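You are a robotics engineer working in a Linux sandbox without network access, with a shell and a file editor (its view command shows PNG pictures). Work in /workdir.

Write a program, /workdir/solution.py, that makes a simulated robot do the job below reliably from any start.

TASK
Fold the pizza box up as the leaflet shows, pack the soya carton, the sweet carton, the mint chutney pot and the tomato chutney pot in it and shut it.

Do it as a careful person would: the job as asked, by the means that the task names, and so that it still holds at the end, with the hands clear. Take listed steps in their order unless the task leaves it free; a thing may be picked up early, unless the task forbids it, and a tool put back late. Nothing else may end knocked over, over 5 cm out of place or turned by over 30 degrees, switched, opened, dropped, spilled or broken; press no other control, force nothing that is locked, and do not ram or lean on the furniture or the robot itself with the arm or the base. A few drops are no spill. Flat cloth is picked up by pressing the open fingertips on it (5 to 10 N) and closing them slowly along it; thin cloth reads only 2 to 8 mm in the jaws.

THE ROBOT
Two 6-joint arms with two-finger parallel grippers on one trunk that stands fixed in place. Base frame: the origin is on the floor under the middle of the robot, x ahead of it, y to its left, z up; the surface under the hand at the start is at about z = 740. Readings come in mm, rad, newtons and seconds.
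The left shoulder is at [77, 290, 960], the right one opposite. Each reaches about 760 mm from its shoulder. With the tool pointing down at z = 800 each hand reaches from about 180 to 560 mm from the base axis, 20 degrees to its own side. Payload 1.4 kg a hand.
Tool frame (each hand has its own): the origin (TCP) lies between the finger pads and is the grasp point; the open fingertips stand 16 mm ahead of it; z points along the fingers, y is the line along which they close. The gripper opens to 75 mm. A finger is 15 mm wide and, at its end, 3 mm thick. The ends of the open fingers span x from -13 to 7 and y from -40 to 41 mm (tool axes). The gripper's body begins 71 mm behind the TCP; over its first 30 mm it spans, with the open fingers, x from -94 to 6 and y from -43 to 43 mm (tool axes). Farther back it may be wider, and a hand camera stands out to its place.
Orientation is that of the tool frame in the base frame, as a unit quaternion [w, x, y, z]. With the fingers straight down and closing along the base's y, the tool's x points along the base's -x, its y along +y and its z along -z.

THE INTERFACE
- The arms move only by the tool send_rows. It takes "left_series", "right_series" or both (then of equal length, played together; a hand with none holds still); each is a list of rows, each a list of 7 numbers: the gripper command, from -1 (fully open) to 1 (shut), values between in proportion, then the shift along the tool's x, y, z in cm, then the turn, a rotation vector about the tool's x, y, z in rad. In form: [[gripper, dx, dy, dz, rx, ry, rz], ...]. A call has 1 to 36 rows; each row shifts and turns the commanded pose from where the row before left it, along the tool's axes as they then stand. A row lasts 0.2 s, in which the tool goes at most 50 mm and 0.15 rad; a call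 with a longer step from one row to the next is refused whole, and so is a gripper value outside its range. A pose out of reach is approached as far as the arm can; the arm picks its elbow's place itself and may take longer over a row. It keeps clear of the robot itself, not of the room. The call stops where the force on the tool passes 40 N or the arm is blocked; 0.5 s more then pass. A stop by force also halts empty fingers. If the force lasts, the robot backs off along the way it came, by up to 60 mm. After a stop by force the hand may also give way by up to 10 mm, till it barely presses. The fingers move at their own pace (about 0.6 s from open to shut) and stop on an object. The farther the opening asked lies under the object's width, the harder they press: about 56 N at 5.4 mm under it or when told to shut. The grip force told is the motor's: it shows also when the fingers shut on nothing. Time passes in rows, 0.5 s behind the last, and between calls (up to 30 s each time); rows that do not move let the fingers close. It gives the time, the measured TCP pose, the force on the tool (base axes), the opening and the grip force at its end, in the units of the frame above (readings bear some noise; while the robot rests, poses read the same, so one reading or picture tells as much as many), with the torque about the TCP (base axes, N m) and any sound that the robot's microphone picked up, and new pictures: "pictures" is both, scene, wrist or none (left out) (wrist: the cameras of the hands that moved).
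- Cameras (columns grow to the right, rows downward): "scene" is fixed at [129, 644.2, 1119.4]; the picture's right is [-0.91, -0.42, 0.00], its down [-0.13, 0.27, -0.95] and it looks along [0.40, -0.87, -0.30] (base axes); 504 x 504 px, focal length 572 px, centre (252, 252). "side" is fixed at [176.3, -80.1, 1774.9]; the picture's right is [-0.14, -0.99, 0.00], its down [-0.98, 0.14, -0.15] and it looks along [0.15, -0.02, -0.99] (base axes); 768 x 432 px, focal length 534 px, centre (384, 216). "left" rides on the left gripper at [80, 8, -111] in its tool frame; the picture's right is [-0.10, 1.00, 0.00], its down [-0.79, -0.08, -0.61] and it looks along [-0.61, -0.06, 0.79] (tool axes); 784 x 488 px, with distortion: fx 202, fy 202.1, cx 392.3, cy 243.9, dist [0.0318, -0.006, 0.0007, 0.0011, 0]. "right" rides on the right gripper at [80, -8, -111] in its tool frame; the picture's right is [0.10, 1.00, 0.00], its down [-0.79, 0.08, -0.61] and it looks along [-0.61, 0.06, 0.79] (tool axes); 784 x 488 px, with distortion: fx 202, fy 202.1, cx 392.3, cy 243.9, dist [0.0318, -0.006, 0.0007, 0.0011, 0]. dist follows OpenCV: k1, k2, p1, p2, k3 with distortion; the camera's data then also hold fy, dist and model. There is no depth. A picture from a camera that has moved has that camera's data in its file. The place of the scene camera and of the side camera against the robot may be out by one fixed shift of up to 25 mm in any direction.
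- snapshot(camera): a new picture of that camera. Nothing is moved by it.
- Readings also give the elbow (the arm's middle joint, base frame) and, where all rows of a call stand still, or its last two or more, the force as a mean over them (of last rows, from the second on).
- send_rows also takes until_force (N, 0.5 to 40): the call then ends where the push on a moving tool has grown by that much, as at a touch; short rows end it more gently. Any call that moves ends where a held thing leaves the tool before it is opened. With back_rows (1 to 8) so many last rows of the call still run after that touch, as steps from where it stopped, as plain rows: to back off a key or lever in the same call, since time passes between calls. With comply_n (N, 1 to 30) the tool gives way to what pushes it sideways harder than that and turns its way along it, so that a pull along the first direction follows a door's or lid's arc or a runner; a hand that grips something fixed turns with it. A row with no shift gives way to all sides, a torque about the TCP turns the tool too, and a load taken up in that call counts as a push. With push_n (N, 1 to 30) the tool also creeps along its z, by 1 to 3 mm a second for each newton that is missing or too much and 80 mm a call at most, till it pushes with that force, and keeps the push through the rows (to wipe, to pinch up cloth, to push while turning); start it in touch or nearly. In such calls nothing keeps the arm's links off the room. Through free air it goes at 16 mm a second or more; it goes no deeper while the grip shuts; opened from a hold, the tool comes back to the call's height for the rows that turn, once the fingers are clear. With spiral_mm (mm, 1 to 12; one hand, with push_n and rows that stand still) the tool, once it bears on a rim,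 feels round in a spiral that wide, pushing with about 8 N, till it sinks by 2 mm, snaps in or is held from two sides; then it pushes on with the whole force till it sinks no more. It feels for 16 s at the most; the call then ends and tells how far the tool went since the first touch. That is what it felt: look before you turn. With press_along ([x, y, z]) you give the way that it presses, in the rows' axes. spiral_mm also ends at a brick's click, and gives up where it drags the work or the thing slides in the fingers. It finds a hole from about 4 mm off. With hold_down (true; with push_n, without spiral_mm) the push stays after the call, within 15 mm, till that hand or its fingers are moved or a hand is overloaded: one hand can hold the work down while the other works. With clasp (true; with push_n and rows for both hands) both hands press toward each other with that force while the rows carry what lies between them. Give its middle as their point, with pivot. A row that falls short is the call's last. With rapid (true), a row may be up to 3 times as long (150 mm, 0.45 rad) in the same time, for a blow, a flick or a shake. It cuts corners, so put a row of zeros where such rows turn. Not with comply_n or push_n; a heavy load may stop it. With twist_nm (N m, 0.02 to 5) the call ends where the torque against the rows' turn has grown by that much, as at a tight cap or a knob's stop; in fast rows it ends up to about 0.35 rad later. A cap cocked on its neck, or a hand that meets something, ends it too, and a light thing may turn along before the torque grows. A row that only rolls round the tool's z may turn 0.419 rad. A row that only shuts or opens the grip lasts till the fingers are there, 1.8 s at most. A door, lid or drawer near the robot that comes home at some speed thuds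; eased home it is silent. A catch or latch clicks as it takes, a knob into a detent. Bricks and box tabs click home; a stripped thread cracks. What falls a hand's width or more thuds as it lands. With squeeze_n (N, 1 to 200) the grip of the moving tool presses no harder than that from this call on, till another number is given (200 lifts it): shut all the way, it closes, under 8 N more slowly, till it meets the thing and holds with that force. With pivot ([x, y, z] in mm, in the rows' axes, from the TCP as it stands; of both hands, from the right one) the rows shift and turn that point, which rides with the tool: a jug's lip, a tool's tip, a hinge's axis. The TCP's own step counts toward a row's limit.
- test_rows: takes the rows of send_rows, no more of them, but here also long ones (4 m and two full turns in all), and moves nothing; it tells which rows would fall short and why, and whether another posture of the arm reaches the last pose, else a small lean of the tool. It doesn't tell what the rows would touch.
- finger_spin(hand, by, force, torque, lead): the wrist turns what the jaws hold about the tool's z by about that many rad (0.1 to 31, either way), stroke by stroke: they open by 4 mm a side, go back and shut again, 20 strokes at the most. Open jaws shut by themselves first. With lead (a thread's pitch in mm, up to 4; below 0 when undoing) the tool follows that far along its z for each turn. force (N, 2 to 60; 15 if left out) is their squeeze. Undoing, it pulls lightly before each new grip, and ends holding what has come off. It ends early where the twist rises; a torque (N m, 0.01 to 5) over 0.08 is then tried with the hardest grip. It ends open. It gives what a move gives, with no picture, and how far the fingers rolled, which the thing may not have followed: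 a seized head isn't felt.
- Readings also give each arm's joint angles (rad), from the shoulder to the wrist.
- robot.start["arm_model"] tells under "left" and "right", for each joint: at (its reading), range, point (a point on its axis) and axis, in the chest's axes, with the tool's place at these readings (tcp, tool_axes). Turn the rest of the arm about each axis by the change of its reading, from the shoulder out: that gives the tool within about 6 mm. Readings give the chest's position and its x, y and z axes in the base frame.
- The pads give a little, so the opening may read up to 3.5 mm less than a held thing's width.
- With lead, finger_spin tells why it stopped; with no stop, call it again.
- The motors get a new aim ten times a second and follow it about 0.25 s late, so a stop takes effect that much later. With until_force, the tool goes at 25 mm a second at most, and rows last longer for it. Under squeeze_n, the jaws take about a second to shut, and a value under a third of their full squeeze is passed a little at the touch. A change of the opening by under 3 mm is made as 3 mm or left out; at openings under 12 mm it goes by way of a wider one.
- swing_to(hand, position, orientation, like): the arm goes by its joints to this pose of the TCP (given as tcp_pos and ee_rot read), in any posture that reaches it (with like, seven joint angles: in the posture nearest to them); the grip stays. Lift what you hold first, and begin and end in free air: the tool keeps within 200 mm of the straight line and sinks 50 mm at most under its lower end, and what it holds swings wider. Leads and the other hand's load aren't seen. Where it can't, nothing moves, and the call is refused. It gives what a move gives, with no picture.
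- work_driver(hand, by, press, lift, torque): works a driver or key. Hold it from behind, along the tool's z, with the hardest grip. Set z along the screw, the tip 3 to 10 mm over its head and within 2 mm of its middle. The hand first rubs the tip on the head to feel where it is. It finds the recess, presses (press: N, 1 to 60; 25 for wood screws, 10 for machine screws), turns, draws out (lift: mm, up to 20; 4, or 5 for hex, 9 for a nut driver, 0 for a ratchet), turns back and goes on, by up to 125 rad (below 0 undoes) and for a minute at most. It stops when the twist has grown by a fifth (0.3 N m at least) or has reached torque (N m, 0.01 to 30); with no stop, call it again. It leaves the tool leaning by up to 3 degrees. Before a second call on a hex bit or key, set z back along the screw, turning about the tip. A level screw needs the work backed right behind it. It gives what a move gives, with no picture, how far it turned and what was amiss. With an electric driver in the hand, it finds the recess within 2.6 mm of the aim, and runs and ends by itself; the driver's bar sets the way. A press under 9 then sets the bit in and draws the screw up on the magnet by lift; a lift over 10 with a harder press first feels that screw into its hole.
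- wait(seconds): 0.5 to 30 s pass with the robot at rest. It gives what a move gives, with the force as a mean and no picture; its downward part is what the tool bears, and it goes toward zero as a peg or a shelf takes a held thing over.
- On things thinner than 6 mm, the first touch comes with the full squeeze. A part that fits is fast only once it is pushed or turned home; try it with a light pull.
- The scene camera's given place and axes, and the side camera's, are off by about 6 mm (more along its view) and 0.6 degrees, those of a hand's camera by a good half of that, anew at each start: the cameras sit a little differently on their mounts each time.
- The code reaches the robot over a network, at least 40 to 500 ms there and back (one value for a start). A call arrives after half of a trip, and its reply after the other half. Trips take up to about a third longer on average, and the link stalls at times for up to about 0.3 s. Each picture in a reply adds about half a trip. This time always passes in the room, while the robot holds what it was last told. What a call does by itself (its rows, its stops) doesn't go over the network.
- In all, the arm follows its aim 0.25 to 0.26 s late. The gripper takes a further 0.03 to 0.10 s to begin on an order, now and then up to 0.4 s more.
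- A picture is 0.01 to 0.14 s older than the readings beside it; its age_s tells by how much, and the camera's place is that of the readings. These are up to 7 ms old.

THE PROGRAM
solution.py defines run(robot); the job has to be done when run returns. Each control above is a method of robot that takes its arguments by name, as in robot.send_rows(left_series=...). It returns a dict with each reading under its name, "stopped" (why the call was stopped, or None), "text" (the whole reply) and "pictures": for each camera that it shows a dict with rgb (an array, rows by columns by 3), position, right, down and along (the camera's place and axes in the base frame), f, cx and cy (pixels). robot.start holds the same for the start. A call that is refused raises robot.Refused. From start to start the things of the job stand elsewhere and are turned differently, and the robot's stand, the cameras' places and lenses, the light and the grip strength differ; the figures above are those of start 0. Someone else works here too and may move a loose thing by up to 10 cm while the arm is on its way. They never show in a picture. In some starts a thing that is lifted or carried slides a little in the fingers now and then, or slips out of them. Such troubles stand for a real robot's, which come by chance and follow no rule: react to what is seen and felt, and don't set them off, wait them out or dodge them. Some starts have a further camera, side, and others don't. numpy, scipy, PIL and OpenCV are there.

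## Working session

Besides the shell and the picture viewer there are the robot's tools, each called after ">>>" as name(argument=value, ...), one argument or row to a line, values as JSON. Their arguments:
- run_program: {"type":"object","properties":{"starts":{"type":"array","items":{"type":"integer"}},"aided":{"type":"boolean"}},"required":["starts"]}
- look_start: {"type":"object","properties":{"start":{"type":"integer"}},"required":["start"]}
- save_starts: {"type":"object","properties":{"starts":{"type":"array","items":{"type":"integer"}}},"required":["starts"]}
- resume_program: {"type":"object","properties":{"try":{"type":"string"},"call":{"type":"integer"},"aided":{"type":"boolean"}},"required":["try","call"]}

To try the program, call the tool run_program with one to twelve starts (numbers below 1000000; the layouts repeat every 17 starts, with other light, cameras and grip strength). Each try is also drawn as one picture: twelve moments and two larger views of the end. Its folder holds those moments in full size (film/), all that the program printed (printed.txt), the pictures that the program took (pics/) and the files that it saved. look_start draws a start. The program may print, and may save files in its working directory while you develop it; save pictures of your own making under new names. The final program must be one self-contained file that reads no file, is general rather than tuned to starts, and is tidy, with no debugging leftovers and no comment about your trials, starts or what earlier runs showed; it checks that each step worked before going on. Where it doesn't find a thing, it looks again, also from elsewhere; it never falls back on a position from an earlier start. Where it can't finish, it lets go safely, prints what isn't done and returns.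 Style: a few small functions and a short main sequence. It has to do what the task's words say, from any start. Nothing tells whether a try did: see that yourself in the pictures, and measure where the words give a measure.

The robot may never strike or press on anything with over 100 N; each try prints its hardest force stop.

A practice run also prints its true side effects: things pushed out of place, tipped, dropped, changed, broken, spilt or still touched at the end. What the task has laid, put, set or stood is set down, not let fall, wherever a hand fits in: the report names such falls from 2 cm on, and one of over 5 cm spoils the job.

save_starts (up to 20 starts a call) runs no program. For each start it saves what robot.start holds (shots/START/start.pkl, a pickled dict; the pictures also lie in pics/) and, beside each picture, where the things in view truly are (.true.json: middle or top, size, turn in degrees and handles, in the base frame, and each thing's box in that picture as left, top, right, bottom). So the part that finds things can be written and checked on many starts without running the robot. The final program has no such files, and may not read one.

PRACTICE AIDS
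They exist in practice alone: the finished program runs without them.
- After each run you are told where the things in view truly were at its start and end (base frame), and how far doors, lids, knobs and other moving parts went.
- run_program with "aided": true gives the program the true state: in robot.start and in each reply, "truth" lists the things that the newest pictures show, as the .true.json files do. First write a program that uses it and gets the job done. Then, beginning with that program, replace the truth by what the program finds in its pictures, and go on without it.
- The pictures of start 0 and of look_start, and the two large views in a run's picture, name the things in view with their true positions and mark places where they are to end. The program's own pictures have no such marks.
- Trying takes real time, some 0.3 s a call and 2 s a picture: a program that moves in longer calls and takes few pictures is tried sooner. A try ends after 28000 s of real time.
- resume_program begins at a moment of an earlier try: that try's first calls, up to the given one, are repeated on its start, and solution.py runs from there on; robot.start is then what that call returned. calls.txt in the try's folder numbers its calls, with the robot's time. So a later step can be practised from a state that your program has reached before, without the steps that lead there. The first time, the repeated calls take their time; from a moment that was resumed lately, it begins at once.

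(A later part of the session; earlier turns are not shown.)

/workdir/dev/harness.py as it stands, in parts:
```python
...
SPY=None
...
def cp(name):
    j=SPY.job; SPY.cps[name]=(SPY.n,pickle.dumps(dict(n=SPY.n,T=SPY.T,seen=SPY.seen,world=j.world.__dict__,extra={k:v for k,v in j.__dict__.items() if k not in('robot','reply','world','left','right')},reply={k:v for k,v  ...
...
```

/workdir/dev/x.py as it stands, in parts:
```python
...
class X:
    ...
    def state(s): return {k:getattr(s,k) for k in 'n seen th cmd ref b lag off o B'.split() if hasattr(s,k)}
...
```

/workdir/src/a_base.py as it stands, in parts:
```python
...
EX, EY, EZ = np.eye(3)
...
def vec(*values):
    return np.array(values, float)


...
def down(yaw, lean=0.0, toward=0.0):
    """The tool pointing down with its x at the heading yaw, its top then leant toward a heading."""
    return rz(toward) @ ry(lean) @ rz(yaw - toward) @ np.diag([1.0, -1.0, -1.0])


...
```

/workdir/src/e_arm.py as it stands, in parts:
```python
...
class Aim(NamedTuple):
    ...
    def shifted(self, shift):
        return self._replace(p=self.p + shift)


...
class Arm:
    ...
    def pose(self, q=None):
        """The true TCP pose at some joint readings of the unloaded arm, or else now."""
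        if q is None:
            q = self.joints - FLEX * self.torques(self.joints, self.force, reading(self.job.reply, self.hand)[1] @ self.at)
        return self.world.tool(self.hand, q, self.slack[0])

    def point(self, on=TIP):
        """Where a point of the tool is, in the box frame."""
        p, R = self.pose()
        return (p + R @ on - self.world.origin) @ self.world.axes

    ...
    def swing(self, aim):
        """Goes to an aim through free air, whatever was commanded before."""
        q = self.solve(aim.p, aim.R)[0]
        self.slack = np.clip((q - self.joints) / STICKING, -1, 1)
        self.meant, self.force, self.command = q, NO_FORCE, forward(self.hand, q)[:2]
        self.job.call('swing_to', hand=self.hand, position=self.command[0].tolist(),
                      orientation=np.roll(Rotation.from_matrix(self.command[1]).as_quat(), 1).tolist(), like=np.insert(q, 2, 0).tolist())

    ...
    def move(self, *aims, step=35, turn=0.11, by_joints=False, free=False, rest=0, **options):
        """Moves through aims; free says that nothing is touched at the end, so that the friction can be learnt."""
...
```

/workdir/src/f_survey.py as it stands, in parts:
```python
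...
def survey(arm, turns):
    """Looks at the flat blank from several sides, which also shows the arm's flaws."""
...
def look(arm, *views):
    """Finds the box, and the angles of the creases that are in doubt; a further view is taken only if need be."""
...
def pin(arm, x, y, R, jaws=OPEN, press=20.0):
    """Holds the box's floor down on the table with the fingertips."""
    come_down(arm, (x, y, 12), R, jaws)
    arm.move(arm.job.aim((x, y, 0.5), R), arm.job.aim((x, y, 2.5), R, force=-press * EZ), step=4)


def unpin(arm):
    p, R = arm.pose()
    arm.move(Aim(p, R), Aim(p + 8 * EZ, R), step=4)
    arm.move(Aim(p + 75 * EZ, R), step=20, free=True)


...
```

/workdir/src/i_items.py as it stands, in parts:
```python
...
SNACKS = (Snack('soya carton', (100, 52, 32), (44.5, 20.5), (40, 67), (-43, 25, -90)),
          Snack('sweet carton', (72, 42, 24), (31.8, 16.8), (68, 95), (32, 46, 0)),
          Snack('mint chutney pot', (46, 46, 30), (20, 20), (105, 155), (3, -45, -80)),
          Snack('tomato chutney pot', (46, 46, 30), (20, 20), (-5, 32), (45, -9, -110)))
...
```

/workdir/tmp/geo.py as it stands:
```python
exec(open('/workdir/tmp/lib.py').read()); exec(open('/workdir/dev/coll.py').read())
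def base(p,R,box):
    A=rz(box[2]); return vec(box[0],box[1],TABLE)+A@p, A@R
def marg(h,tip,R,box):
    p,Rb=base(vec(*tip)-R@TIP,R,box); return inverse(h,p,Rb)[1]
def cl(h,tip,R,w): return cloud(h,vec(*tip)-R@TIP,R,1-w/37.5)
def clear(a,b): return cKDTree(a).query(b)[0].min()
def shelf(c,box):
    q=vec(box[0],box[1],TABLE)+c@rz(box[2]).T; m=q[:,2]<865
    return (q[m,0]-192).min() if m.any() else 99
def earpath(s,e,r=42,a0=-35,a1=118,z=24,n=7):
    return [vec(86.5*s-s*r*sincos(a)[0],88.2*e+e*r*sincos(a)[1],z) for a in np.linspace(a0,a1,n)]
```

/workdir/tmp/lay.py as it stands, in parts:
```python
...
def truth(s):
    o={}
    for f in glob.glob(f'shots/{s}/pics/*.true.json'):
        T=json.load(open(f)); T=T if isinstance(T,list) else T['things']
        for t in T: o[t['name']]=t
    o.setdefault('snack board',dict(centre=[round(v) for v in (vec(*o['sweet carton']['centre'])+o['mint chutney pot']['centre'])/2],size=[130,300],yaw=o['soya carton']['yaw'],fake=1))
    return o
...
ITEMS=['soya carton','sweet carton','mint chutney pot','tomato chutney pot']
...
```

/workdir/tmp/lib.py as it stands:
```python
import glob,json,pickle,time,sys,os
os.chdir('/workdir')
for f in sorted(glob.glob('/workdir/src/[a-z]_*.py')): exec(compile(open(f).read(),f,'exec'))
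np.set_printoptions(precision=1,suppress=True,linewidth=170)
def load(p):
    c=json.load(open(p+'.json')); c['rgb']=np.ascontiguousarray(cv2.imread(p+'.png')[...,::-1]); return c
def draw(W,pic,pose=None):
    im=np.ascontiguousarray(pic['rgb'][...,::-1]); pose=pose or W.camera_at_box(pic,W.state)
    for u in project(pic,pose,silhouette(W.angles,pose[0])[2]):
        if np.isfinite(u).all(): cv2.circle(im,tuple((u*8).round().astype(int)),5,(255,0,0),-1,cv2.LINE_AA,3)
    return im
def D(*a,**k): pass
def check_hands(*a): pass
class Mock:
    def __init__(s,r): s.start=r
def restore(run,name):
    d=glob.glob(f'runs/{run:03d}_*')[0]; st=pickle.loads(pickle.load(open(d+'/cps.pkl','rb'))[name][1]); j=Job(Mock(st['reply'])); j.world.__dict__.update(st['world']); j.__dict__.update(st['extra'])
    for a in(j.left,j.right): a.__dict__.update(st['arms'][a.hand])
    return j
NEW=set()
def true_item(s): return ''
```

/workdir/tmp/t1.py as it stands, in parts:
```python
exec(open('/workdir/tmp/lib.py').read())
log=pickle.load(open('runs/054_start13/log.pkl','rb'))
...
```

>>> run_program(
  starts=[13,1,3,6],
  aided=true,
)

```text
start 13: the program crashed; ended at 84 s after 25 calls; force stops 0; side effects: none; picture: runs/071_start13/film.png
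truly, at the start (base frame, mm): pizza box middle [392.0, -180.0, 741.0], turned -172.0 degrees; soya carton middle [381.0, 186.0, 764.0], turned -101.0 degrees; pizza box inside top [393.0, -182.0, 743.0], turned -172.0 degrees; sweet carton middle [459.0, 171.0, 760.0], turned -101.0 degrees; mint chutney pot middle [231.0, 216.0, 763.0], turned -101.0 degrees; tomato chutney pot middle [305.0, 201.0, 763.0], turned -101.0 degrees; snack board middle [344.0, 194.0, 744.0], turned -101.0 degrees; pizza box right front ear middle [266.0, -79.0, 741.0], turned to -0.0 degrees (shut 90.0, open 0.0); pizza box right side middle [282.0, -195.0, 741.0], turned to 0.0 degrees (shut 90.0, open 0.0); pizza box inner wall middle [369.0, -9.0, 741.0], turned to 0.0 degrees (shut 90.0, open 0.0); pizza box front wall middle [376.0, -64.0, 741.0], turned to -0.0 degrees (shut 90.0, open 0.0); pizza box wall top middle [373.0, -36.0, 741.0], turned to -0.0 degrees (shut 90.0, open 0.0); pizza box right back ear middle [298.0, -310.0, 741.0], turned to 0.0 degrees (shut 90.0, open 0.0); pizza box left front ear middle [487.0, -48.0, 741.0], turned to -0.0 degrees (shut 90.0, open 0.0); pizza box back wall middle [408.0, -296.0, 741.0], turned to -0.0 degrees (shut 90.0, open 0.0); pizza box left side middle [503.0, -165.0, 741.0], turned to 0.0 degrees (shut 90.0, open 0.0)
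truly, at the end (base frame, mm): pizza box middle [392.0, -180.0, 741.0], turned -172.0 degrees; soya carton middle [381.0, 186.0, 764.0], turned -101.0 degrees; pizza box inside top [393.0, -182.0, 743.0], turned -172.0 degrees; sweet carton middle [459.0, 171.0, 760.0], turned -101.0 degrees; mint chutney pot middle [231.0, 216.0, 763.0], turned -101.0 degrees; tomato chutney pot middle [305.0, 201.0, 763.0], turned -101.0 degrees; pizza box right lid wing middle [324.0, -423.0, 741.0], turned to 0.0 degrees (shut 90.0, open 0.0); pizza box right back ear middle [298.0, -310.0, 741.0], turned to 0.0 degrees (shut 90.0, open 0.0); pizza box lid middle [424.0, -406.0, 741.0], turned to 0.0 degrees (shut 90.0, open 0.0); pizza box back wall middle [408.0, -296.0, 741.0], turned to -0.0 degrees (shut 90.0, open 0.0); pizza box lid flap middle [438.0, -512.0, 741.0], turned to 0.0 degrees (shut 90.0, open 0.0); pizza box right side middle [282.0, -195.0, 741.0], turned to 0.0 degrees (shut 90.0, open 0.0); snack board middle [344.0, 194.0, 744.0], turned -101.0 degrees; pizza box left lid wing middle [525.0, -396.0, 741.0], turned to 0.0 degrees (shut 90.0, open 0.0); pizza box left back ear middle [519.0, -280.0, 741.0], turned to 0.0 degrees (shut 90.0, open 0.0); pizza box right front ear middle [266.0, -79.0, 741.0], turned to -0.0 degrees (shut 90.0, open 0.0)
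truly, parts that move: pizza box right front ear turns from 90 (shut) to 0 (open) degrees: -0 at the start, -0 to -0 on the way, -0 at the end; pizza box right side turns from 90 (shut) to 0 (open) degrees: 0 at the start, 0 to 0 on the way, 0 at the end; pizza box inner wall turns from 90 (shut) to 0 (open) degrees: 0 at the start, 0 to 0 on the way, 0 at the end; pizza box front wall turns from 90 (shut) to 0 (open) degrees: -0 at the start, -0 to -0 on the way, -0 at the end; pizza box wall top turns from 90 (shut) to 0 (open) degrees: -0 at the start, -0 to -0 on the way, -0 at the end; pizza box right back ear turns from 90 (shut) to 0 (open) degrees: 0 at the start, 0 to 0 on the way, 0 at the end; pizza box left front ear turns from 90 (shut) to 0 (open) degrees: -0 at the start, -0 to -0 on the way, -0 at the end; pizza box back wall turns from 90 (shut) to 0 (open) degrees: -0 at the start, -0 to -0 on the way, -0 at the end
25 === 0 find the blank and the snacks t=84  box(392,-180,0,188,0)
EXC PicklingError("Can't pickle <class '<run_path>.Snack'>: import of module '<run_path>' failed") ['experiment:1491', 'cp:1462']
25 end t=84 
Traceback (most recent call last):
  File "solution.py", line 1480, in run
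    D('end t=%.0f'%j.reply.get('t',0)); cp('end'); pickle.dump(SPY.cps,open('cps.pkl','wb')); pickle.dump(SPY.log,open('log.pkl','wb'))
                                        ~~^^^^^^^
  File "solution.py", line 1462, in cp
    j=SPY.job; SPY.cps[name]=(SPY.n,pickle.dumps(dict(n=SPY.n,T=SPY.T,seen=SPY.seen,world=j.world.__dict__,extra={k:v for k,v in j.__dict__.items() if k not in('robot','reply','world','left','right')},reply={k:v for k,v in j.reply.items() if k.startswith(('left','right'))},arms={a.hand:{k:v for k,v in a.__dict__.items() if k not in('job','world')} for a in(j.left,j.right)})))
                                    ~~~~~~~~~~~~^^^^^^^^^^^^^^^^^^^^^^^^^^^^^^^^^^^^^^^^^^^^^^^^^^^^^^^^^^^^^^^^^^^^^^^^^^^^^^^^^^^^^^^^^^^^^^^^^^^^^^^^^^^^^^^^^^^^^^^^^^^^^^^^^^^^^^^^^^^^^^^^^^^^^^^^^^^^^^^^^^^^^^^^^^^^^^^^^^^^^^^^^^^^^^^^^^^^^^^^^^^^^^^^^^^^^^^^^^^^^^^^^^^^^^^^^^^^^^^^^^^^^^^^^^^^^^^^^^^^^^^^^^^^^^^^^^^^^^^^^^^^^^^^^^^^^^^^^^^^^^^^^^^^^^^^^^^^^^^^^^^^^^^^^
_pickle.PicklingError: Can't pickle <class '<run_path>.Snack'>: import of module '<run_path>' failed

start 1: the program crashed; ended at 125 s after 66 calls; force stops 0; side effects: none; picture: runs/071_start1/film.png
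truly, at the start (base frame, mm): pizza box middle [392.0, -124.0, 741.0], turned -151.0 degrees; soya carton middle [434.0, 197.0, 764.0], turned -94.0 degrees; pizza box inside top [393.0, -125.0, 743.0], turned -151.0 degrees; sweet carton middle [513.0, 191.0, 760.0], turned -94.0 degrees; mint chutney pot middle [281.0, 206.0, 763.0], turned -94.0 degrees; tomato chutney pot middle [356.0, 202.0, 763.0], turned -94.0 degrees; pizza box right front ear middle [238.0, -76.0, 741.0], turned to -0.0 degrees (shut 90.0, open 0.0); pizza box front wall middle [336.0, -22.0, 741.0], turned to -0.0 degrees (shut 90.0, open 0.0); pizza box wall top middle [322.0, 3.0, 741.0], turned to 0.0 degrees (shut 90.0, open 0.0); pizza box inner wall middle [308.0, 27.0, 741.0], turned to 0.0 degrees (shut 90.0, open 0.0); snack board middle [396.0, 199.0, 744.0], turned -94.0 degrees; pizza box right side middle [295.0, -178.0, 741.0], turned to -0.0 degrees (shut 90.0, open 0.0); pizza box left front ear middle [433.0, 33.0, 741.0], turned to -0.0 degrees (shut 90.0, open 0.0); pizza box left side middle [490.0, -70.0, 741.0], turned to 0.0 degrees (shut 90.0, open 0.0); pizza box right back ear middle [352.0, -280.0, 741.0], turned to 0.0 degrees (shut 90.0, open 0.0); pizza box back wall middle [449.0, -226.0, 741.0], turned to -0.0 degrees (shut 90.0, open 0.0)
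truly, at the end (base frame, mm): pizza box middle [384.0, -163.0, 742.0], turned -150.0 degrees; soya carton middle [434.0, 197.0, 764.0], turned -94.0 degrees; pizza box inside top [385.0, -164.0, 743.0], turned -150.0 degrees; sweet carton middle [513.0, 191.0, 760.0], turned -94.0 degrees; mint chutney pot middle [281.0, 206.0, 763.0], turned -94.0 degrees; tomato chutney pot middle [356.0, 202.0, 763.0], turned -94.0 degrees; pizza box back wall middle [443.0, -263.0, 742.0], turned to 0.0 degrees (shut 90.0, open 0.0); pizza box left side middle [480.0, -106.0, 742.0], turned to 0.0 degrees (shut 90.0, open 0.0); pizza box left back ear middle [539.0, -207.0, 742.0], turned to 0.0 degrees (shut 90.0, open 0.0); pizza box right side middle [288.0, -219.0, 742.0], turned to 0.0 degrees (shut 90.0, open 0.0); pizza box front wall middle [325.0, -62.0, 742.0], turned to 0.0 degrees (shut 90.0, open 0.0); pizza box right back ear middle [346.0, -319.0, 742.0], turned to 0.0 degrees (shut 90.0, open 0.0); pizza box wall top middle [310.0, -37.0, 742.0], turned to -0.0 degrees (shut 90.0, open 0.0); pizza box left front ear middle [421.0, -5.0, 742.0], turned to 0.0 degrees (shut 90.0, open 0.0); pizza box right front ear middle [228.0, -118.0, 742.0], turned to 0.0 degrees (shut 90.0, open 0.0); pizza box lid middle [499.0, -360.0, 742.0], turned to -0.0 degrees (shut 90.0, open 0.0)
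truly, parts that move: pizza box right front ear turns from 90 (shut) to 0 (open) degrees: -0 at the start, -0 to -0 on the way, 0 at the end; pizza box front wall turns from 90 (shut) to 0 (open) degrees: -0 at the start, -0 to -0 on the way, 0 at the end; pizza box wall top turns from 90 (shut) to 0 (open) degrees: 0 at the start, 0 to 0 on the way, -0 at the end; pizza box inner wall turns from 90 (shut) to 0 (open) degrees: 0 at the start, 0 to 0 on the way, -0 at the end; pizza box right side turns from 90 (shut) to 0 (open) degrees: -0 at the start, -0 to -0 on the way, 0 at the end; pizza box left front ear turns from 90 (shut) to 0 (open) degrees: -0 at the start, -0 to -0 on the way, 0 at the end; pizza box left side turns from 90 (shut) to 0 (open) degrees: 0 at the start, 0 to 0 on the way, 0 at the end; pizza box right back ear turns from 90 (shut) to 0 (open) degrees: 0 at the start, 0 to 0 on the way, 0 at the end
21 look 213 [ 382.3 -164.2  208.5]  box(384,-155,1,210,0)
28 look 209 [ 383.2 -172.4  208.3]  box(384,-162,1,210,0)
36 look 210 [ 383.2 -174.3  208.1] 
43 look 208 [ 383.7 -175.1  207.8] 
55 look 210 [ 383.8 -175.8  207.7] 
66 look 213 [ 384.2 -176.5  207.5] 
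EXC Stuck('the box does not slide') ['experiment:1491', 'find_things:1295', 'drag_box:816']
66 end t=124 
Traceback (most recent call last):
  File "solution.py", line 1480, in run
    D('end t=%.0f'%j.reply.get('t',0)); cp('end'); pickle.dump(SPY.cps,open('cps.pkl','wb')); pickle.dump(SPY.log,open('log.pkl','wb'))
                                        ~~^^^^^^^
  File "solution.py", line 1462, in cp
    j=SPY.job; SPY.cps[name]=(SPY.n,pickle.dumps(dict(n=SPY.n,T=SPY.T,seen=SPY.seen,world=j.world.__dict__,extra={k:v for k,v in j.__dict__.items() if k not in('robot','reply','world','left','right')},reply={k:v for k,v in j.reply.items() if k.startswith(('left','right'))},arms={a.hand:{k:v for k,v in a.__dict__.items() if k not in('job','world')} for a in(j.left,j.right)})))
                                    ~~~~~~~~~~~~^^^^^^^^^^^^^^^^^^^^^^^^^^^^^^^^^^^^^^^^^^^^^^^^^^^^^^^^^^^^^^^^^^^^^^^^^^^^^^^^^^^^^^^^^^^^^^^^^^^^^^^^^^^^^^^^^^^^^^^^^^^^^^^^^^^^^^^^^^^^^^^^^^^^^^^^^^^^^^^^^^^^^^^^^^^^^^^^^^^^^^^^^^^^^^^^^^^^^^^^^^^^^^^^^^^^^^^^^^^^^^^^^^^^^^^^^^^^^^^^^^^^^^^^^^^^^^^^^^^^^^^^^^^^^^^^^^^^^^^^^^^^^^^^^^^^^^^^^^^^^^^^^^^^^^^^^^^^^^^^^^^^^^^^^
_pickle.PicklingError: Can't pickle <class '<run_path>.Snack'>: import of module '<run_path>' failed

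start 3: the program crashed; ended at 116 s after 63 calls; force stops 0; side effects: none; picture: runs/071_start3/film.png
truly, at the start (base frame, mm): pizza box middle [412.0, -172.0, 741.0], turned -166.0 degrees; soya carton middle [458.0, 156.0, 764.0], turned -88.0 degrees; pizza box inside top [413.0, -173.0, 743.0], turned -166.0 degrees; sweet carton middle [537.0, 159.0, 760.0], turned -88.0 degrees; mint chutney pot middle [305.0, 152.0, 763.0], turned -88.0 degrees; tomato chutney pot middle [380.0, 154.0, 763.0], turned -88.0 degrees; pizza box right front ear middle [276.0, -84.0, 741.0], turned to -0.0 degrees (shut 90.0, open 0.0); pizza box front wall middle [385.0, -58.0, 741.0], turned to -0.0 degrees (shut 90.0, open 0.0); pizza box wall top middle [378.0, -30.0, 741.0], turned to -0.0 degrees (shut 90.0, open 0.0); pizza box inner wall middle [372.0, -3.0, 741.0], turned to 0.0 degrees (shut 90.0, open 0.0); pizza box right side middle [304.0, -198.0, 741.0], turned to 0.0 degrees (shut 90.0, open 0.0); pizza box left front ear middle [493.0, -31.0, 741.0], turned to -0.0 degrees (shut 90.0, open 0.0); pizza box left side middle [521.0, -145.0, 741.0], turned to 0.0 degrees (shut 90.0, open 0.0); pizza box right back ear middle [331.0, -311.0, 741.0], turned to 0.0 degrees (shut 90.0, open 0.0); pizza box back wall middle [440.0, -285.0, 741.0], turned to -0.0 degrees (shut 90.0, open 0.0); snack board middle [420.0, 155.0, 744.0], turned -88.0 degrees
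truly, at the end (base frame, mm): pizza box middle [397.0, -174.0, 742.0], turned -167.0 degrees; soya carton middle [458.0, 156.0, 764.0], turned -88.0 degrees; pizza box inside top [398.0, -176.0, 743.0], turned -167.0 degrees; sweet carton middle [537.0, 159.0, 760.0], turned -88.0 degrees; mint chutney pot middle [305.0, 152.0, 763.0], turned -88.0 degrees; tomato chutney pot middle [380.0, 154.0, 763.0], turned -88.0 degrees; pizza box back wall middle [424.0, -288.0, 742.0], turned to 0.0 degrees (shut 90.0, open 0.0); pizza box left side middle [506.0, -148.0, 742.0], turned to 0.0 degrees (shut 90.0, open 0.0); pizza box right side middle [289.0, -200.0, 742.0], turned to 0.0 degrees (shut 90.0, open 0.0); pizza box front wall middle [370.0, -60.0, 742.0], turned to 0.0 degrees (shut 90.0, open 0.0); pizza box left back ear middle [533.0, -261.0, 742.0], turned to 0.0 degrees (shut 90.0, open 0.0); pizza box right back ear middle [316.0, -313.0, 742.0], turned to 0.0 degrees (shut 90.0, open 0.0); pizza box wall top middle [364.0, -33.0, 742.0], turned to -0.0 degrees (shut 90.0, open 0.0); pizza box left front ear middle [479.0, -34.0, 742.0], turned to 0.0 degrees (shut 90.0, open 0.0); pizza box right front ear middle [262.0, -86.0, 742.0], turned to 0.0 degrees (shut 90.0, open 0.0); pizza box inner wall middle [357.0, -6.0, 742.0], turned to -0.0 degrees (shut 90.0, open 0.0)
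truly, parts that move: pizza box right front ear turns from 90 (shut) to 0 (open) degrees: -0 at the start, -0 to -0 on the way, 0 at the end; pizza box front wall turns from 90 (shut) to 0 (open) degrees: -0 at the start, -0 to -0 on the way, 0 at the end; pizza box wall top turns from 90 (shut) to 0 (open) degrees: -0 at the start, -0 to -0 on the way, -0 at the end; pizza box inner wall turns from 90 (shut) to 0 (open) degrees: 0 at the start, 0 to 0 on the way, -0 at the end; pizza box right side turns from 90 (shut) to 0 (open) degrees: 0 at the start, 0 to 0 on the way, 0 at the end; pizza box left front ear turns from 90 (shut) to 0 (open) degrees: -0 at the start, -0 to -0 on the way, 0 at the end; pizza box left side turns from 90 (shut) to 0 (open) degrees: 0 at the start, 0 to 0 on the way, 0 at the end; pizza box right back ear turns from 90 (shut) to 0 (open) degrees: 0 at the start, 0 to 0 on the way, 0 at the end
21 look 276 [ 412.1 -176.9  193. ]  box(406,-173,1,194,0)
31 look 263 [ 408.2 -177.2  192.9]  box(402,-174,0,194,0)
38 look 249 [ 406.  -178.2  192.8]  box(399,-174,1,194,0)
46 look 246 [ 405.3 -178.7  192.6] 
53 look 252 [ 404.9 -178.9  192.6] 
63 look 237 [ 404.4 -179.3  192.6]  box(397,-174,1,193,0)
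EXC Stuck('the box does not slide') ['experiment:1491', 'find_things:1295', 'drag_box:816']
63 end t=116 
Traceback (most recent call last):
  File "solution.py", line 1480, in run
    D('end t=%.0f'%j.reply.get('t',0)); cp('end'); pickle.dump(SPY.cps,open('cps.pkl','wb')); pickle.dump(SPY.log,open('log.pkl','wb'))
                                        ~~^^^^^^^
  File "solution.py", line 1462, in cp
    j=SPY.job; SPY.cps[name]=(SPY.n,pickle.dumps(dict(n=SPY.n,T=SPY.T,seen=SPY.seen,world=j.world.__dict__,extra={k:v for k,v in j.__dict__.items() if k not in('robot','reply','world','left','right')},reply={k:v for k,v in j.reply.items() if k.startswith(('left','right'))},arms={a.hand:{k:v for k,v in a.__dict__.items() if k not in('job','world')} for a in(j.left,j.right)})))
                                    ~~~~~~~~~~~~^^^^^^^^^^^^^^^^^^^^^^^^^^^^^^^^^^^^^^^^^^^^^^^^^^^^^^^^^^^^^^^^^^^^^^^^^^^^^^^^^^^^^^^^^^^^^^^^^^^^^^^^^^^^^^^^^^^^^^^^^^^^^^^^^^^^^^^^^^^^^^^^^^^^^^^^^^^^^^^^^^^^^^^^^^^^^^^^^^^^^^^^^^^^^^^^^^^^^^^^^^^^^^^^^^^^^^^^^^^^^^^^^^^^^^^^^^^^^^^^^^^^^^^^^^^^^^^^^^^^^^^^^^^^^^^^^^^^^^^^^^^^^^^^^^^^^^^^^^^^^^^^^^^^^^^^^^^^^^^^^^^^^^^^^
_pickle.PicklingError: Can't pickle <class '<run_path>.Snack'>: import of module '<run_path>' failed

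start 6: the program crashed; ended at 116 s after 58 calls; force stops 0; side effects: none; picture: runs/071_start6/film.png
truly, at the start (base frame, mm): pizza box middle [413.0, -58.0, 741.0], turned 172.0 degrees; soya carton middle [421.0, 239.0, 764.0], turned -88.0 degrees; pizza box inside top [413.0, -60.0, 743.0], turned 172.0 degrees; sweet carton middle [500.0, 241.0, 760.0], turned -88.0 degrees; mint chutney pot middle [268.0, 234.0, 763.0], turned -88.0 degrees; tomato chutney pot middle [343.0, 236.0, 763.0], turned -88.0 degrees; pizza box right side middle [303.0, -43.0, 741.0], turned to 0.0 degrees (shut 90.0, open 0.0); pizza box right front ear middle [319.0, 74.0, 741.0], turned to -0.0 degrees (shut 90.0, open 0.0); snack board middle [383.0, 237.0, 744.0], turned -88.0 degrees; pizza box right back ear middle [287.0, -158.0, 741.0], turned to 0.0 degrees (shut 90.0, open 0.0); pizza box front wall middle [430.0, 57.0, 741.0], turned to -0.0 degrees (shut 90.0, open 0.0); pizza box back wall middle [397.0, -174.0, 741.0], turned to -0.0 degrees (shut 90.0, open 0.0); pizza box wall top middle [434.0, 85.0, 741.0], turned to -0.0 degrees (shut 90.0, open 0.0); pizza box inner wall middle [438.0, 113.0, 741.0], turned to 0.0 degrees (shut 90.0, open 0.0); pizza box right lid wing middle [280.0, -273.0, 741.0], turned to 0.0 degrees (shut 90.0, open 0.0); pizza box left side middle [524.0, -74.0, 741.0], turned to 0.0 degrees (shut 90.0, open 0.0)
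truly, at the end (base frame, mm): pizza box middle [409.0, -172.0, 742.0], turned 174.0 degrees; soya carton middle [421.0, 239.0, 764.0], turned -88.0 degrees; pizza box inside top [408.0, -174.0, 743.0], turned 174.0 degrees; sweet carton middle [500.0, 241.0, 760.0], turned -88.0 degrees; mint chutney pot middle [268.0, 234.0, 763.0], turned -88.0 degrees; tomato chutney pot middle [343.0, 236.0, 763.0], turned -88.0 degrees; pizza box left side middle [520.0, -184.0, 742.0], turned to 0.1 degrees (shut 90.0, open 0.0); pizza box back wall middle [397.0, -289.0, 742.0], turned to 0.0 degrees (shut 90.0, open 0.0); pizza box right side middle [297.0, -161.0, 742.0], turned to 0.0 degrees (shut 90.0, open 0.0); pizza box left back ear middle [507.0, -299.0, 742.0], turned to 0.0 degrees (shut 90.0, open 0.0); pizza box front wall middle [421.0, -56.0, 742.0], turned to 0.0 degrees (shut 90.0, open 0.0); pizza box right back ear middle [286.0, -277.0, 742.0], turned to 0.0 degrees (shut 90.0, open 0.0); pizza box left front ear middle [532.0, -67.0, 742.0], turned to 0.0 degrees (shut 90.0, open 0.0); pizza box wall top middle [423.0, -28.0, 742.0], turned to 0.0 degrees (shut 90.0, open 0.0); pizza box right front ear middle [310.0, -44.0, 742.0], turned to 0.0 degrees (shut 90.0, open 0.0); pizza box inner wall middle [426.0, 0.0, 742.0], turned to 0.0 degrees (shut 90.0, open 0.0)
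truly, parts that move: pizza box right side turns from 90 (shut) to 0 (open) degrees: 0 at the start, 0 to 0 on the way, 0 at the end; pizza box right front ear turns from 90 (shut) to 0 (open) degrees: -0 at the start, -0 to -0 on the way, 0 at the end; pizza box right back ear turns from 90 (shut) to 0 (open) degrees: 0 at the start, 0 to 0 on the way, 0 at the end; pizza box front wall turns from 90 (shut) to 0 (open) degrees: -0 at the start, -0 to -0 on the way, 0 at the end; pizza box back wall turns from 90 (shut) to 0 (open) degrees: -0 at the start, -0 to -0 on the way, 0 at the end; pizza box wall top turns from 90 (shut) to 0 (open) degrees: -0 at the start, -0 to -0 on the way, 0 at the end; pizza box inner wall turns from 90 (shut) to 0 (open) degrees: 0 at the start, 0 to 0 on the way, 0 at the end; pizza box right lid wing turns from 90 (shut) to 0 (open) degrees: 0 at the start, 0 to 0 on the way, 0 at the end
20 look 201 [ 397.  -127.5  172.7]  box(412,-124,1,173,0)
28 look 199 [ 396.1 -160.5  173.4]  box(411,-157,1,174,0)
36 look 198 [ 395.2 -170.4  173.5]  box(410,-167,1,174,0)
44 look 191 [ 393.7 -176.5  173.5]  box(409,-172,1,174,0)
51 look 194 [ 393.6 -176.8  173.4] 
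58 look 196 [ 394.2 -177.1  173.4] 
EXC Stuck('the box does not slide') ['experiment:1491', 'find_things:1295', 'drag_box:816']
58 end t=116 
Traceback (most recent call last):
  File "solution.py", line 1480, in run
    D('end t=%.0f'%j.reply.get('t',0)); cp('end'); pickle.dump(SPY.cps,open('cps.pkl','wb')); pickle.dump(SPY.log,open('log.pkl','wb'))
                                        ~~^^^^^^^
  File "solution.py", line 1462, in cp
    j=SPY.job; SPY.cps[name]=(SPY.n,pickle.dumps(dict(n=SPY.n,T=SPY.T,seen=SPY.seen,world=j.world.__dict__,extra={k:v for k,v in j.__dict__.items() if k not in('robot','reply','world','left','right')},reply={k:v for k,v in j.reply.items() if k.startswith(('left','right'))},arms={a.hand:{k:v for k,v in a.__dict__.items() if k not in('job','world')} for a in(j.left,j.right)})))
                                    ~~~~~~~~~~~~^^^^^^^^^^^^^^^^^^^^^^^^^^^^^^^^^^^^^^^^^^^^^^^^^^^^^^^^^^^^^^^^^^^^^^^^^^^^^^^^^^^^^^^^^^^^^^^^^^^^^^^^^^^^^^^^^^^^^^^^^^^^^^^^^^^^^^^^^^^^^^^^^^^^^^^^^^^^^^^^^^^^^^^^^^^^^^^^^^^^^^^^^^^^^^^^^^^^^^^^^^^^^^^^^^^^^^^^^^^^^^^^^^^^^^^^^^^^^^^^^^^^^^^^^^^^^^^^^^^^^^^^^^^^^^^^^^^^^^^^^^^^^^^^^^^^^^^^^^^^^^^^^^^^^^^^^^^^^^^^^^^^^^^^^
_pickle.PicklingError: Can't pickle <class '<run_path>.Snack'>: import of module '<run_path>' failed
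```

```bash
cd /workdir && ls runs/071_start6; sed -n 12,30p runs/071_start6/calls.txt | cut -c1-220; grep -l "def drag_box\|def move_box\|def place_box" runs/*/*.py 2>/dev/null | head -3; ls runs/060*
```

```text
calls.txt
film
film.png
pics
printed.txt
solution.py
12 33.5 s send_rows
13 34.3 s send_rows
14 36.0 s send_rows
15 36.8 s send_rows
16 38.9 s send_rows
17 41.5 s send_rows
18 43.4 s send_rows
19 44.8 s send_rows
20 46.9 s send_rows
21 49.3 s send_rows
22 50.1 s send_rows
23 51.8 s send_rows
24 53.8 s send_rows
25 55.5 s send_rows
26 57.4 s send_rows
27 58.8 s send_rows
28 60.8 s send_rows
29 63.3 s send_rows
30 64.1 s send_rows
runs/071_start1/solution.py
runs/071_start13/solution.py
runs/071_start3/solution.py
calls.txt
cps.pkl
film.png
log.pkl
printed.txt
solution.py
```

```bash
cd /workdir && grep -l "def drag_box" runs/*/solution.py | wc -l; grep -h "^def .*drag\|^def .*slide\|^def .*shift_box\|^def .*bring" runs/*/solution.py | sort | uniq -c; ls runs | tr '\n' ' '
```

```text
4
      1 def drag(x,h,xy,yaw,at=(0,40)):
      4 def drag_box(arm, goal, within=9.0):
002_start0 003_start0 004_start0 005_start2 006_start2 007_start3 008_start3 009_start3 010_start3 011_start3 012_start3 013_start3 014_start12 015_start3 016_start3 017_start13 017_start3 018_start3 019_start3 020_start3 021_start3 022_start3 023_start3 024_start3 025_start3 026_start3 027_start3 028_start3 029_start3 030_start3 031_start3 032_start3 033_start3 034_start13 035_start13 036_start13 037_start13 038_start13 039_start13 040_start13 041_start13 042_start13 043_start13 044_start13 045_start13 046_start13 047_start13 048_start13 049_start13 050_start13 051_start13 052_start13 053_start13 054_start13 055_start13 056_start13 057_start13 058_start13 059_start13 060_start13 061_start13 062_start13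 063_start13 064_start13 065_start13 066_start13 067_start13 068_start13 069_start13 070_start13 071_start1 071_start13 071_start3 071_start6 
```

```bash
cd /workdir && f=$(grep -l "^def drag(" runs/*/solution.py); echo $f; grep -A16 "^def drag(" $f | cut -c1-260; grep -v '^\s*$' $(dirname $f)/printed.txt | head -30 | cut -c1-200
```

```text
runs/023_start3/solution.py
def drag(x,h,xy,yaw,at=(0,40)):
    P=np.array([*at,0.]); R=x.T(0); x.travel(h,x.at(P+15*Z,R,-1))
    x.go(h,[x.at(P-1*Z,R),x.at(P+2*Z,R,F=-12*Z)],step=4)
    x.o=np.array([*xy,740.]); x.B=rz(yaw); R=x.T(0)
    x.go(h,[x.at(P+2*Z,R,F=-12*Z)],step=10,ang=.04,still=1,tag='drag')
    x.go(h,[x.at(P+3*Z,R),x.at(P+100*Z,R)],step=20)
    x.box(True)
def flapper(x,h,H,az,yaw,L):
    """H point on the hinge, az outward azimuth; returns a function that puts the outer fingertip where the flap has an angle"""
    n=rz(az)[:,0]; sg=np.sign((rz(yaw)@[0,-1,0])@n); H=np.array([*H,1.5]); off=(0,37.5*sg,16); R=x.T(yaw,3,az)
    P=lambda u,z,F=(0,0,0):x.at(H+u*n+z*Z,R,-1,off=off,F=F)
    def A(a,f=1.):
        s,c=sc(a); r=L-np.interp(a,(0,25,90),(0,0,12)); F=f*(1.5*(-s*n+c*Z)-n*np.interp(a,(15,45,70),(3.5,1.5,0)))
        if a<90: return P(L*c+1.5*s,max(1.,L*s-np.interp(a,(0,25,90),(6,12,12))),F)
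        return P(r*c+1.5*s,r*s-1.5*c,F)
    return P,A,off
def run(robot):
drag  r [-22.6  22.2   4.2] F [-1.9 -2.4 11. ] w74  box[-12. -18.  -0.  14.   0.]
  box 
close in [67.1 20.5  1.9] out [135.2  19.9   0.6] w 68.1 6.3  rs=0.9
sq    in [74.  21.6 -2.6] out [141.8  21.   -1.5] w 67.8 14.0  rs=1.6
-10   in [67.8 20.1  1.4] out [133.6  19.8  13.7] w 66.9 9.5  rs=16.6
-22   in [65.7 19.3  2.6] out [125.7  19.1  27. ] w 64.8 8.3  rs=32.9
-34   in [68.6 18.7  2.6] out [110.5  18.8  30.6] w 50.4 0.0  rs=19.3
off   in [60.4 19.2 26.7] out [135.   19.   26.1] w 74.6 0.0 
  box 
close in [69.  19.2  2.1] out [135.5  19.2   1.2] w 66.5 0.0 
sq    in [76.6 20.3 -1.9] out [138.7  20.4  -1. ] w 62.1 12.7 
-10   in [69.8 18.1  1.8] out [129.   18.5  13.4] w 60.3 11.7  rs=35.2
-22   in [68.2 17.5  2.7] out [121.3  18.   24.6] w 57.4 7.2  rs=51.1
-34   in [76.4 16.5  3.3] out [112.8  16.9  29.6] w 44.9 5.7  rs=58.4 box[-4. -1. -0.  0.  0.]
off   in [63.7 19.7 26. ] out [138.3  19.5  25.6] w 74.6 0.0  rs=29.5
  box 
close in [69.9 20.5  2.2] out [136.6  20.7   1. ] w 66.7 0.0 
sq    in [77.4 21.3 -2.2] out [134.8  21.5  -2. ] w 57.4 13.4 
-10   in [70.4 18.9  2. ] out [123.7  19.2  12.1] w 54.3 6.8  rs=47.0
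-22   in [70.3 18.3  2.4] out [115.6  18.6  21.1] w 49.0 8.0  rs=63.4
-34   in [70.4 18.1  2.7] out [102.2  18.3  23.9] w 38.3 0.0  rs=86.9
off   in [62.4 19.5 26.8] out [137.4  19.7  26.6] w 75.0 0.0  rs=44.4
  box 
close in [-72.6  18.    2.6] out [-139.4   17.8    2.6] w 66.8 0.0 
sq    in [-80.7  16.3   0.4] out [-120.2   16.3   -0. ] w 39.5 5.9 
-10   in [-77.   16.9  -0.4] out [-91.5  16.9   2.4] w 14.8 0.0 
off   in [-65.5  20.6  25.6] out [-140.2   20.3   26. ] w 74.7 0.0  box[14.  1.  0.  1.  0.]
  box 
close in [-72.3  19.5   2.4] out [-139.    19.8    1.8] w 66.7 1.1  ls=0.7 box[ 2.  0. -0.  0.  0.]
sq    in [-77.7  18.4   0.7] out [-123.7   19.1    0.2] w 46.0 7.2  ls=-0.0
```

```bash
cd /workdir && python3 - <<'E'
import re
p='dev/harness.py'; s=open(p).read()
s=s.replace("extra={k:v for k,v in j.__dict__.items() if k not in('robot','reply','world','left','right')}","snacks={k.name:v for k,v in j.snacks.items()},\n        extra={k:v for k,v in j.__dict__.items() if k not in('robot','reply','world','left','right','snacks')}")
s=s.replace("j.__dict__.update(st['extra'])\n","j.__dict__.update(st['extra'])\n        j.snacks={k:st['snacks'][k.name] for k in SNACKS if k.name in st.get('snacks',{})}\n")
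open(p,'w').write(s)
p='tmp/lib.py'; s=open(p).read()
s=s.replace("def restore(run,name):\n    d=glob.glob(f'runs/{run:03d}_*')[0]","def restore(run,name,suf=''):\n    d=glob.glob(f'runs/{run:03d}_*{suf}')[0]").replace("    return j\n","    j.snacks={k:st['snacks'][k.name] for k in SNACKS if k.name in st.get('snacks',{})}; j.T=st['T']\n    return j\n")
open(p,'w').write(s)
E
cat > dev/x1.py <<'E'
def experiment(j):
    a=j.right; W=j.world
    for arm in (j.left,j.right): arm.swing(arm.home)
    survey(a,np.arange(0,360,6.0)); cp('sv'); D('sv',W.state[:3])
    for jaws,press,ff,d in ((75,10,2.5,(0,-1)),(0,10,3.2,(0,-1)),(0,6,2,(-1,0)),(0,15,4.7,(1,0))):
        R=down(0,5); pin(a,0,15,R,jaws,press); D('pin',press,a.point(),vec(*j.reply['right_force'])); b0=vec(*SPY.T['pizza box']['centre'][:2]); p0=a.pose()[0]
        d=vec(*d,0)
        for k in range(3):
            aim=j.aim((0,15,2.5),R,force=ff*d@W.axes-press*EZ).shifted(d*(0,15,45)[k])
            a.move(aim,step=12,pictures='wrist'); D(k,(a.pose()[0]-p0),vec(*SPY.T['pizza box']['centre'][:2])-b0,vec(*j.reply['right_force']))
        unpin(a); look(a)
E
./mk x1; python3 - <<'E'
exec(open('/workdir/tmp/lay.py').read().split("if __name__")[0])
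for s in range(17):
    T=truth(s); print(s,T['pizza box']['centre'][:2],T['pizza box']['yaw']%360,[(n,t['centre'][:2],t['size'][:2],t['yaw']) for n,t in T.items() if 'pizza' not in n and n not in ITEMS+['snack board']])
E
```

```text
0 [365.0, -182.0] 203.0 []
1 [392.0, -124.0] 209.0 []
2 [366.0, 5.0] 162.0 []
3 [412.0, -172.0] 194.0 []
4 [415.0, -174.0] 184.0 []
5 [357.0, -129.0] 171.0 []
6 [413.0, -58.0] 172.0 []
7 [480.0, -217.0] 163.0 []
8 [426.0, -42.0] 225.0 []Traceback (most recent call last):
  File "<stdin>", line 3, in <module>
KeyError: 'size'
```

>>> run_program(
  starts=[6],
  aided=true,
)

```text
start 6: the program crashed; ended at 19 s after 8 calls; force stops 0; side effects: none; picture: runs/072_start6/film.png
truly, at the start (base frame, mm): pizza box middle [413.0, -58.0, 741.0], turned 172.0 degrees; soya carton middle [421.0, 239.0, 764.0], turned -88.0 degrees; pizza box inside top [413.0, -60.0, 743.0], turned 172.0 degrees; sweet carton middle [500.0, 241.0, 760.0], turned -88.0 degrees; mint chutney pot middle [268.0, 234.0, 763.0], turned -88.0 degrees; tomato chutney pot middle [343.0, 236.0, 763.0], turned -88.0 degrees; pizza box right side middle [303.0, -43.0, 741.0], turned to 0.0 degrees (shut 90.0, open 0.0); pizza box right front ear middle [319.0, 74.0, 741.0], turned to -0.0 degrees (shut 90.0, open 0.0); snack board middle [383.0, 237.0, 744.0], turned -88.0 degrees; pizza box right back ear middle [287.0, -158.0, 741.0], turned to 0.0 degrees (shut 90.0, open 0.0); pizza box front wall middle [430.0, 57.0, 741.0], turned to -0.0 degrees (shut 90.0, open 0.0); pizza box back wall middle [397.0, -174.0, 741.0], turned to -0.0 degrees (shut 90.0, open 0.0); pizza box wall top middle [434.0, 85.0, 741.0], turned to -0.0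 degrees (shut 90.0, open 0.0); pizza box inner wall middle [438.0, 113.0, 741.0], turned to 0.0 degrees (shut 90.0, open 0.0); pizza box right lid wing middle [280.0, -273.0, 741.0], turned to 0.0 degrees (shut 90.0, open 0.0); pizza box left side middle [524.0, -74.0, 741.0], turned to 0.0 degrees (shut 90.0, open 0.0)
truly, at the end (base frame, mm): pizza box middle [413.0, -58.0, 741.0], turned 172.0 degrees; soya carton middle [421.0, 239.0, 764.0], turned -88.0 degrees; pizza box inside top [413.0, -60.0, 743.0], turned 172.0 degrees; sweet carton middle [500.0, 241.0, 760.0], turned -88.0 degrees; mint chutney pot middle [268.0, 234.0, 763.0], turned -88.0 degrees; tomato chutney pot middle [343.0, 236.0, 763.0], turned -88.0 degrees; pizza box right lid wing middle [280.0, -273.0, 741.0], turned to 0.0 degrees (shut 90.0, open 0.0); pizza box lid middle [381.0, -284.0, 741.0], turned to 0.0 degrees (shut 90.0, open 0.0); pizza box right back ear middle [287.0, -158.0, 741.0], turned to 0.0 degrees (shut 90.0, open 0.0); pizza box back wall middle [397.0, -174.0, 741.0], turned to -0.0 degrees (shut 90.0, open 0.0); pizza box lid flap middle [366.0, -390.0, 741.0], turned to 0.0 degrees (shut 90.0, open 0.0); pizza box left lid wing middle [481.0, -302.0, 741.0], turned to 0.0 degrees (shut 90.0, open 0.0); pizza box left back ear middle [507.0, -189.0, 741.0], turned to 0.0 degrees (shut 90.0, open 0.0); pizza box right side middle [303.0, -43.0, 741.0], turned to 0.0 degrees (shut 90.0, open 0.0); snack board middle [383.0, 237.0, 744.0], turned -88.0 degrees; pizza box left side middle [524.0, -74.0, 741.0], turned to 0.0 degrees (shut 90.0, open 0.0)
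truly, parts that move: pizza box right side turns from 90 (shut) to 0 (open) degrees: 0 at the start, 0 to 0 on the way, 0 at the end; pizza box right front ear turns from 90 (shut) to 0 (open) degrees: -0 at the start, -0 to -0 on the way, -0 at the end; pizza box right back ear turns from 90 (shut) to 0 (open) degrees: 0 at the start, 0 to 0 on the way, 0 at the end; pizza box front wall turns from 90 (shut) to 0 (open) degrees: -0 at the start, -0 to -0 on the way, -0 at the end; pizza box back wall turns from 90 (shut) to 0 (open) degrees: -0 at the start, -0 to -0 on the way, -0 at the end; pizza box wall top turns from 90 (shut) to 0 (open) degrees: -0 at the start, -0 to -0 on the way, -0 at the end; pizza box inner wall turns from 90 (shut) to 0 (open) degrees: 0 at the start, 0 to 0 on the way, 0 at the end; pizza box right lid wing turns from 90 (shut) to 0 (open) degrees: 0 at the start, 0 to 0 on the way, 0 at the end
EXC PicklingError("Can't pickle <class '<run_path>.Aim'>: import of module '<run_path>' failed") ['experiment:1492', 'cp:1462']
8 end t=19  box(413,-58,0,172,0)
Traceback (most recent call last):
  File "solution.py", line 1482, in run
    D('end t=%.0f'%j.reply.get('t',0)); cp('end'); pickle.dump(SPY.cps,open('cps.pkl','wb')); pickle.dump(SPY.log,open('log.pkl','wb'))
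                                        ~~^^^^^^^
  File "solution.py", line 1462, in cp
    j=SPY.job; SPY.cps[name]=(SPY.n,pickle.dumps(dict(n=SPY.n,T=SPY.T,seen=SPY.seen,world=j.world.__dict__,snacks={k.name:v for k,v in j.snacks.items()},
                                    ~~~~~~~~~~~~^^^^^^^^^^^^^^^^^^^^^^^^^^^^^^^^^^^^^^^^^^^^^^^^^^^^^^^^^^^^^^^^^^^^^^^^^^^^^^^^^^^^^^^^^^^^^^^^^^^^^^^^^
_pickle.PicklingError: Can't pickle <class '<run_path>.Aim'>: import of module '<run_path>' failed
```

```bash
cd /workdir && python3 - <<'E'
p='dev/harness.py'; s=open(p).read()
s=s.replace("if k not in('job','world')}","if k not in('job','world','home')}")
s=s.replace("""    D('end t=%.0f'%j.reply.get('t',0)); cp('end'); pickle.dump(SPY.cps,open('cps.pkl','wb')); pickle.dump(SPY.log,open('log.pkl','wb'))
""","""    try: D('end t=%.0f'%j.reply.get('t',0)); cp('end'); pickle.dump(SPY.cps,open('cps.pkl','wb')); pickle.dump(SPY.log,open('log.pkl','wb'))
    except Exception as e: print('TAIL',repr(e)[:200])
""")
open(p,'w').write(s)
E
./mk x1; python3 - <<'E'
exec(open('/workdir/tmp/lay.py').read().split("if __name__")[0])
names=set()
for s in range(17):
    T=truth(s); names|=set(T)
print([n for n in names if 'pizza' not in n])
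import pickle,runpy
g=runpy.run_path('solution.py')
class R:
    start=pickle.load(open('shots/6/start.pkl','rb')); Refused=Exception
import os; os.chdir('tmp'); import io,contextlib
b=io.StringIO()
with contextlib.redirect_stdout(b): g['run'](R())
print(b.getvalue().strip())
E
```

```text
['tomato chutney pot', 'soya carton', 'sweet carton', 'mint chutney pot', 'towel', 'snack board']
EXC AttributeError("'R' object has no attribute 'swing_to'") ['experiment:1492', 'swing:586', 'call:715', 'f:1440']
0 end t=0
```

>>> run_program(
  starts=[6],
  aided=true,
)

```text
start 6: the program ran to its end; ended at 90 s after 48 calls; force stops 0; side effects: none; picture: runs/073_start6/film.png
truly, at the start (base frame, mm): pizza box middle [413.0, -58.0, 741.0], turned 172.0 degrees; soya carton middle [421.0, 239.0, 764.0], turned -88.0 degrees; pizza box inside top [413.0, -60.0, 743.0], turned 172.0 degrees; sweet carton middle [500.0, 241.0, 760.0], turned -88.0 degrees; mint chutney pot middle [268.0, 234.0, 763.0], turned -88.0 degrees; tomato chutney pot middle [343.0, 236.0, 763.0], turned -88.0 degrees; pizza box right side middle [303.0, -43.0, 741.0], turned to 0.0 degrees (shut 90.0, open 0.0); pizza box right front ear middle [319.0, 74.0, 741.0], turned to -0.0 degrees (shut 90.0, open 0.0); snack board middle [383.0, 237.0, 744.0], turned -88.0 degrees; pizza box right back ear middle [287.0, -158.0, 741.0], turned to 0.0 degrees (shut 90.0, open 0.0); pizza box front wall middle [430.0, 57.0, 741.0], turned to -0.0 degrees (shut 90.0, open 0.0); pizza box back wall middle [397.0, -174.0, 741.0], turned to -0.0 degrees (shut 90.0, open 0.0); pizza box wall top middle [434.0, 85.0, 741.0], turned to -0.0 degrees (shut 90.0, open 0.0); pizza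 box inner wall middle [438.0, 113.0, 741.0], turned to 0.0 degrees (shut 90.0, open 0.0); pizza box right lid wing middle [280.0, -273.0, 741.0], turned to 0.0 degrees (shut 90.0, open 0.0); pizza box left side middle [524.0, -74.0, 741.0], turned to 0.0 degrees (shut 90.0, open 0.0)
truly, at the end (base frame, mm): pizza box middle [403.0, -111.0, 742.0], turned 173.0 degrees; soya carton middle [421.0, 239.0, 764.0], turned -88.0 degrees; pizza box inside top [403.0, -113.0, 743.0], turned 173.0 degrees; sweet carton middle [500.0, 241.0, 760.0], turned -88.0 degrees; mint chutney pot middle [268.0, 234.0, 763.0], turned -88.0 degrees; tomato chutney pot middle [343.0, 236.0, 763.0], turned -88.0 degrees; pizza box left side middle [514.0, -126.0, 742.0], turned to 0.0 degrees (shut 90.0, open 0.0); pizza box back wall middle [388.0, -227.0, 742.0], turned to 0.0 degrees (shut 90.0, open 0.0); pizza box right side middle [293.0, -97.0, 742.0], turned to 0.0 degrees (shut 90.0, open 0.0); pizza box front wall middle [419.0, 4.0, 742.0], turned to 0.0 degrees (shut 90.0, open 0.0); pizza box left back ear middle [499.0, -241.0, 742.0], turned to 0.0 degrees (shut 90.0, open 0.0); pizza box right back ear middle [278.0, -212.0, 742.0], turned to 0.0 degrees (shut 90.0, open 0.0); pizza box wall top middle [422.0, 33.0, 742.0], turned to -0.0 degrees (shut 90.0, open 0.0); pizza box left front ear middle [529.0, -9.0, 742.0], turned to 0.0 degrees (shut 90.0, open 0.0); pizza box right front ear middle [308.0, 20.0, 742.0], turned to 0.0 degrees (shut 90.0, open 0.0); pizza box inner wall middle [426.0, 60.0, 742.0], turned to -0.0 degrees (shut 90.0, open 0.0)
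truly, parts that move: pizza box right side turns from 90 (shut) to 0 (open) degrees: 0 at the start, 0 to 0 on the way, 0 at the end; pizza box right front ear turns from 90 (shut) to 0 (open) degrees: -0 at the start, -0 to -0 on the way, 0 at the end; pizza box right back ear turns from 90 (shut) to 0 (open) degrees: 0 at the start, 0 to 0 on the way, 0 at the end; pizza box front wall turns from 90 (shut) to 0 (open) degrees: -0 at the start, -0 to 0.1 on the way, 0 at the end; pizza box back wall turns from 90 (shut) to 0 (open) degrees: -0 at the start, -0 to -0 on the way, 0 at the end; pizza box wall top turns from 90 (shut) to 0 (open) degrees: -0 at the start, -0 to -0 on the way, -0 at the end; pizza box inner wall turns from 90 (shut) to 0 (open) degrees: 0 at the start, 0 to 0 on the way, -0 at the end; pizza box right lid wing turns from 90 (shut) to 0 (open) degrees: 0 at the start, 0 to 0 on the way, 0 at the end
```

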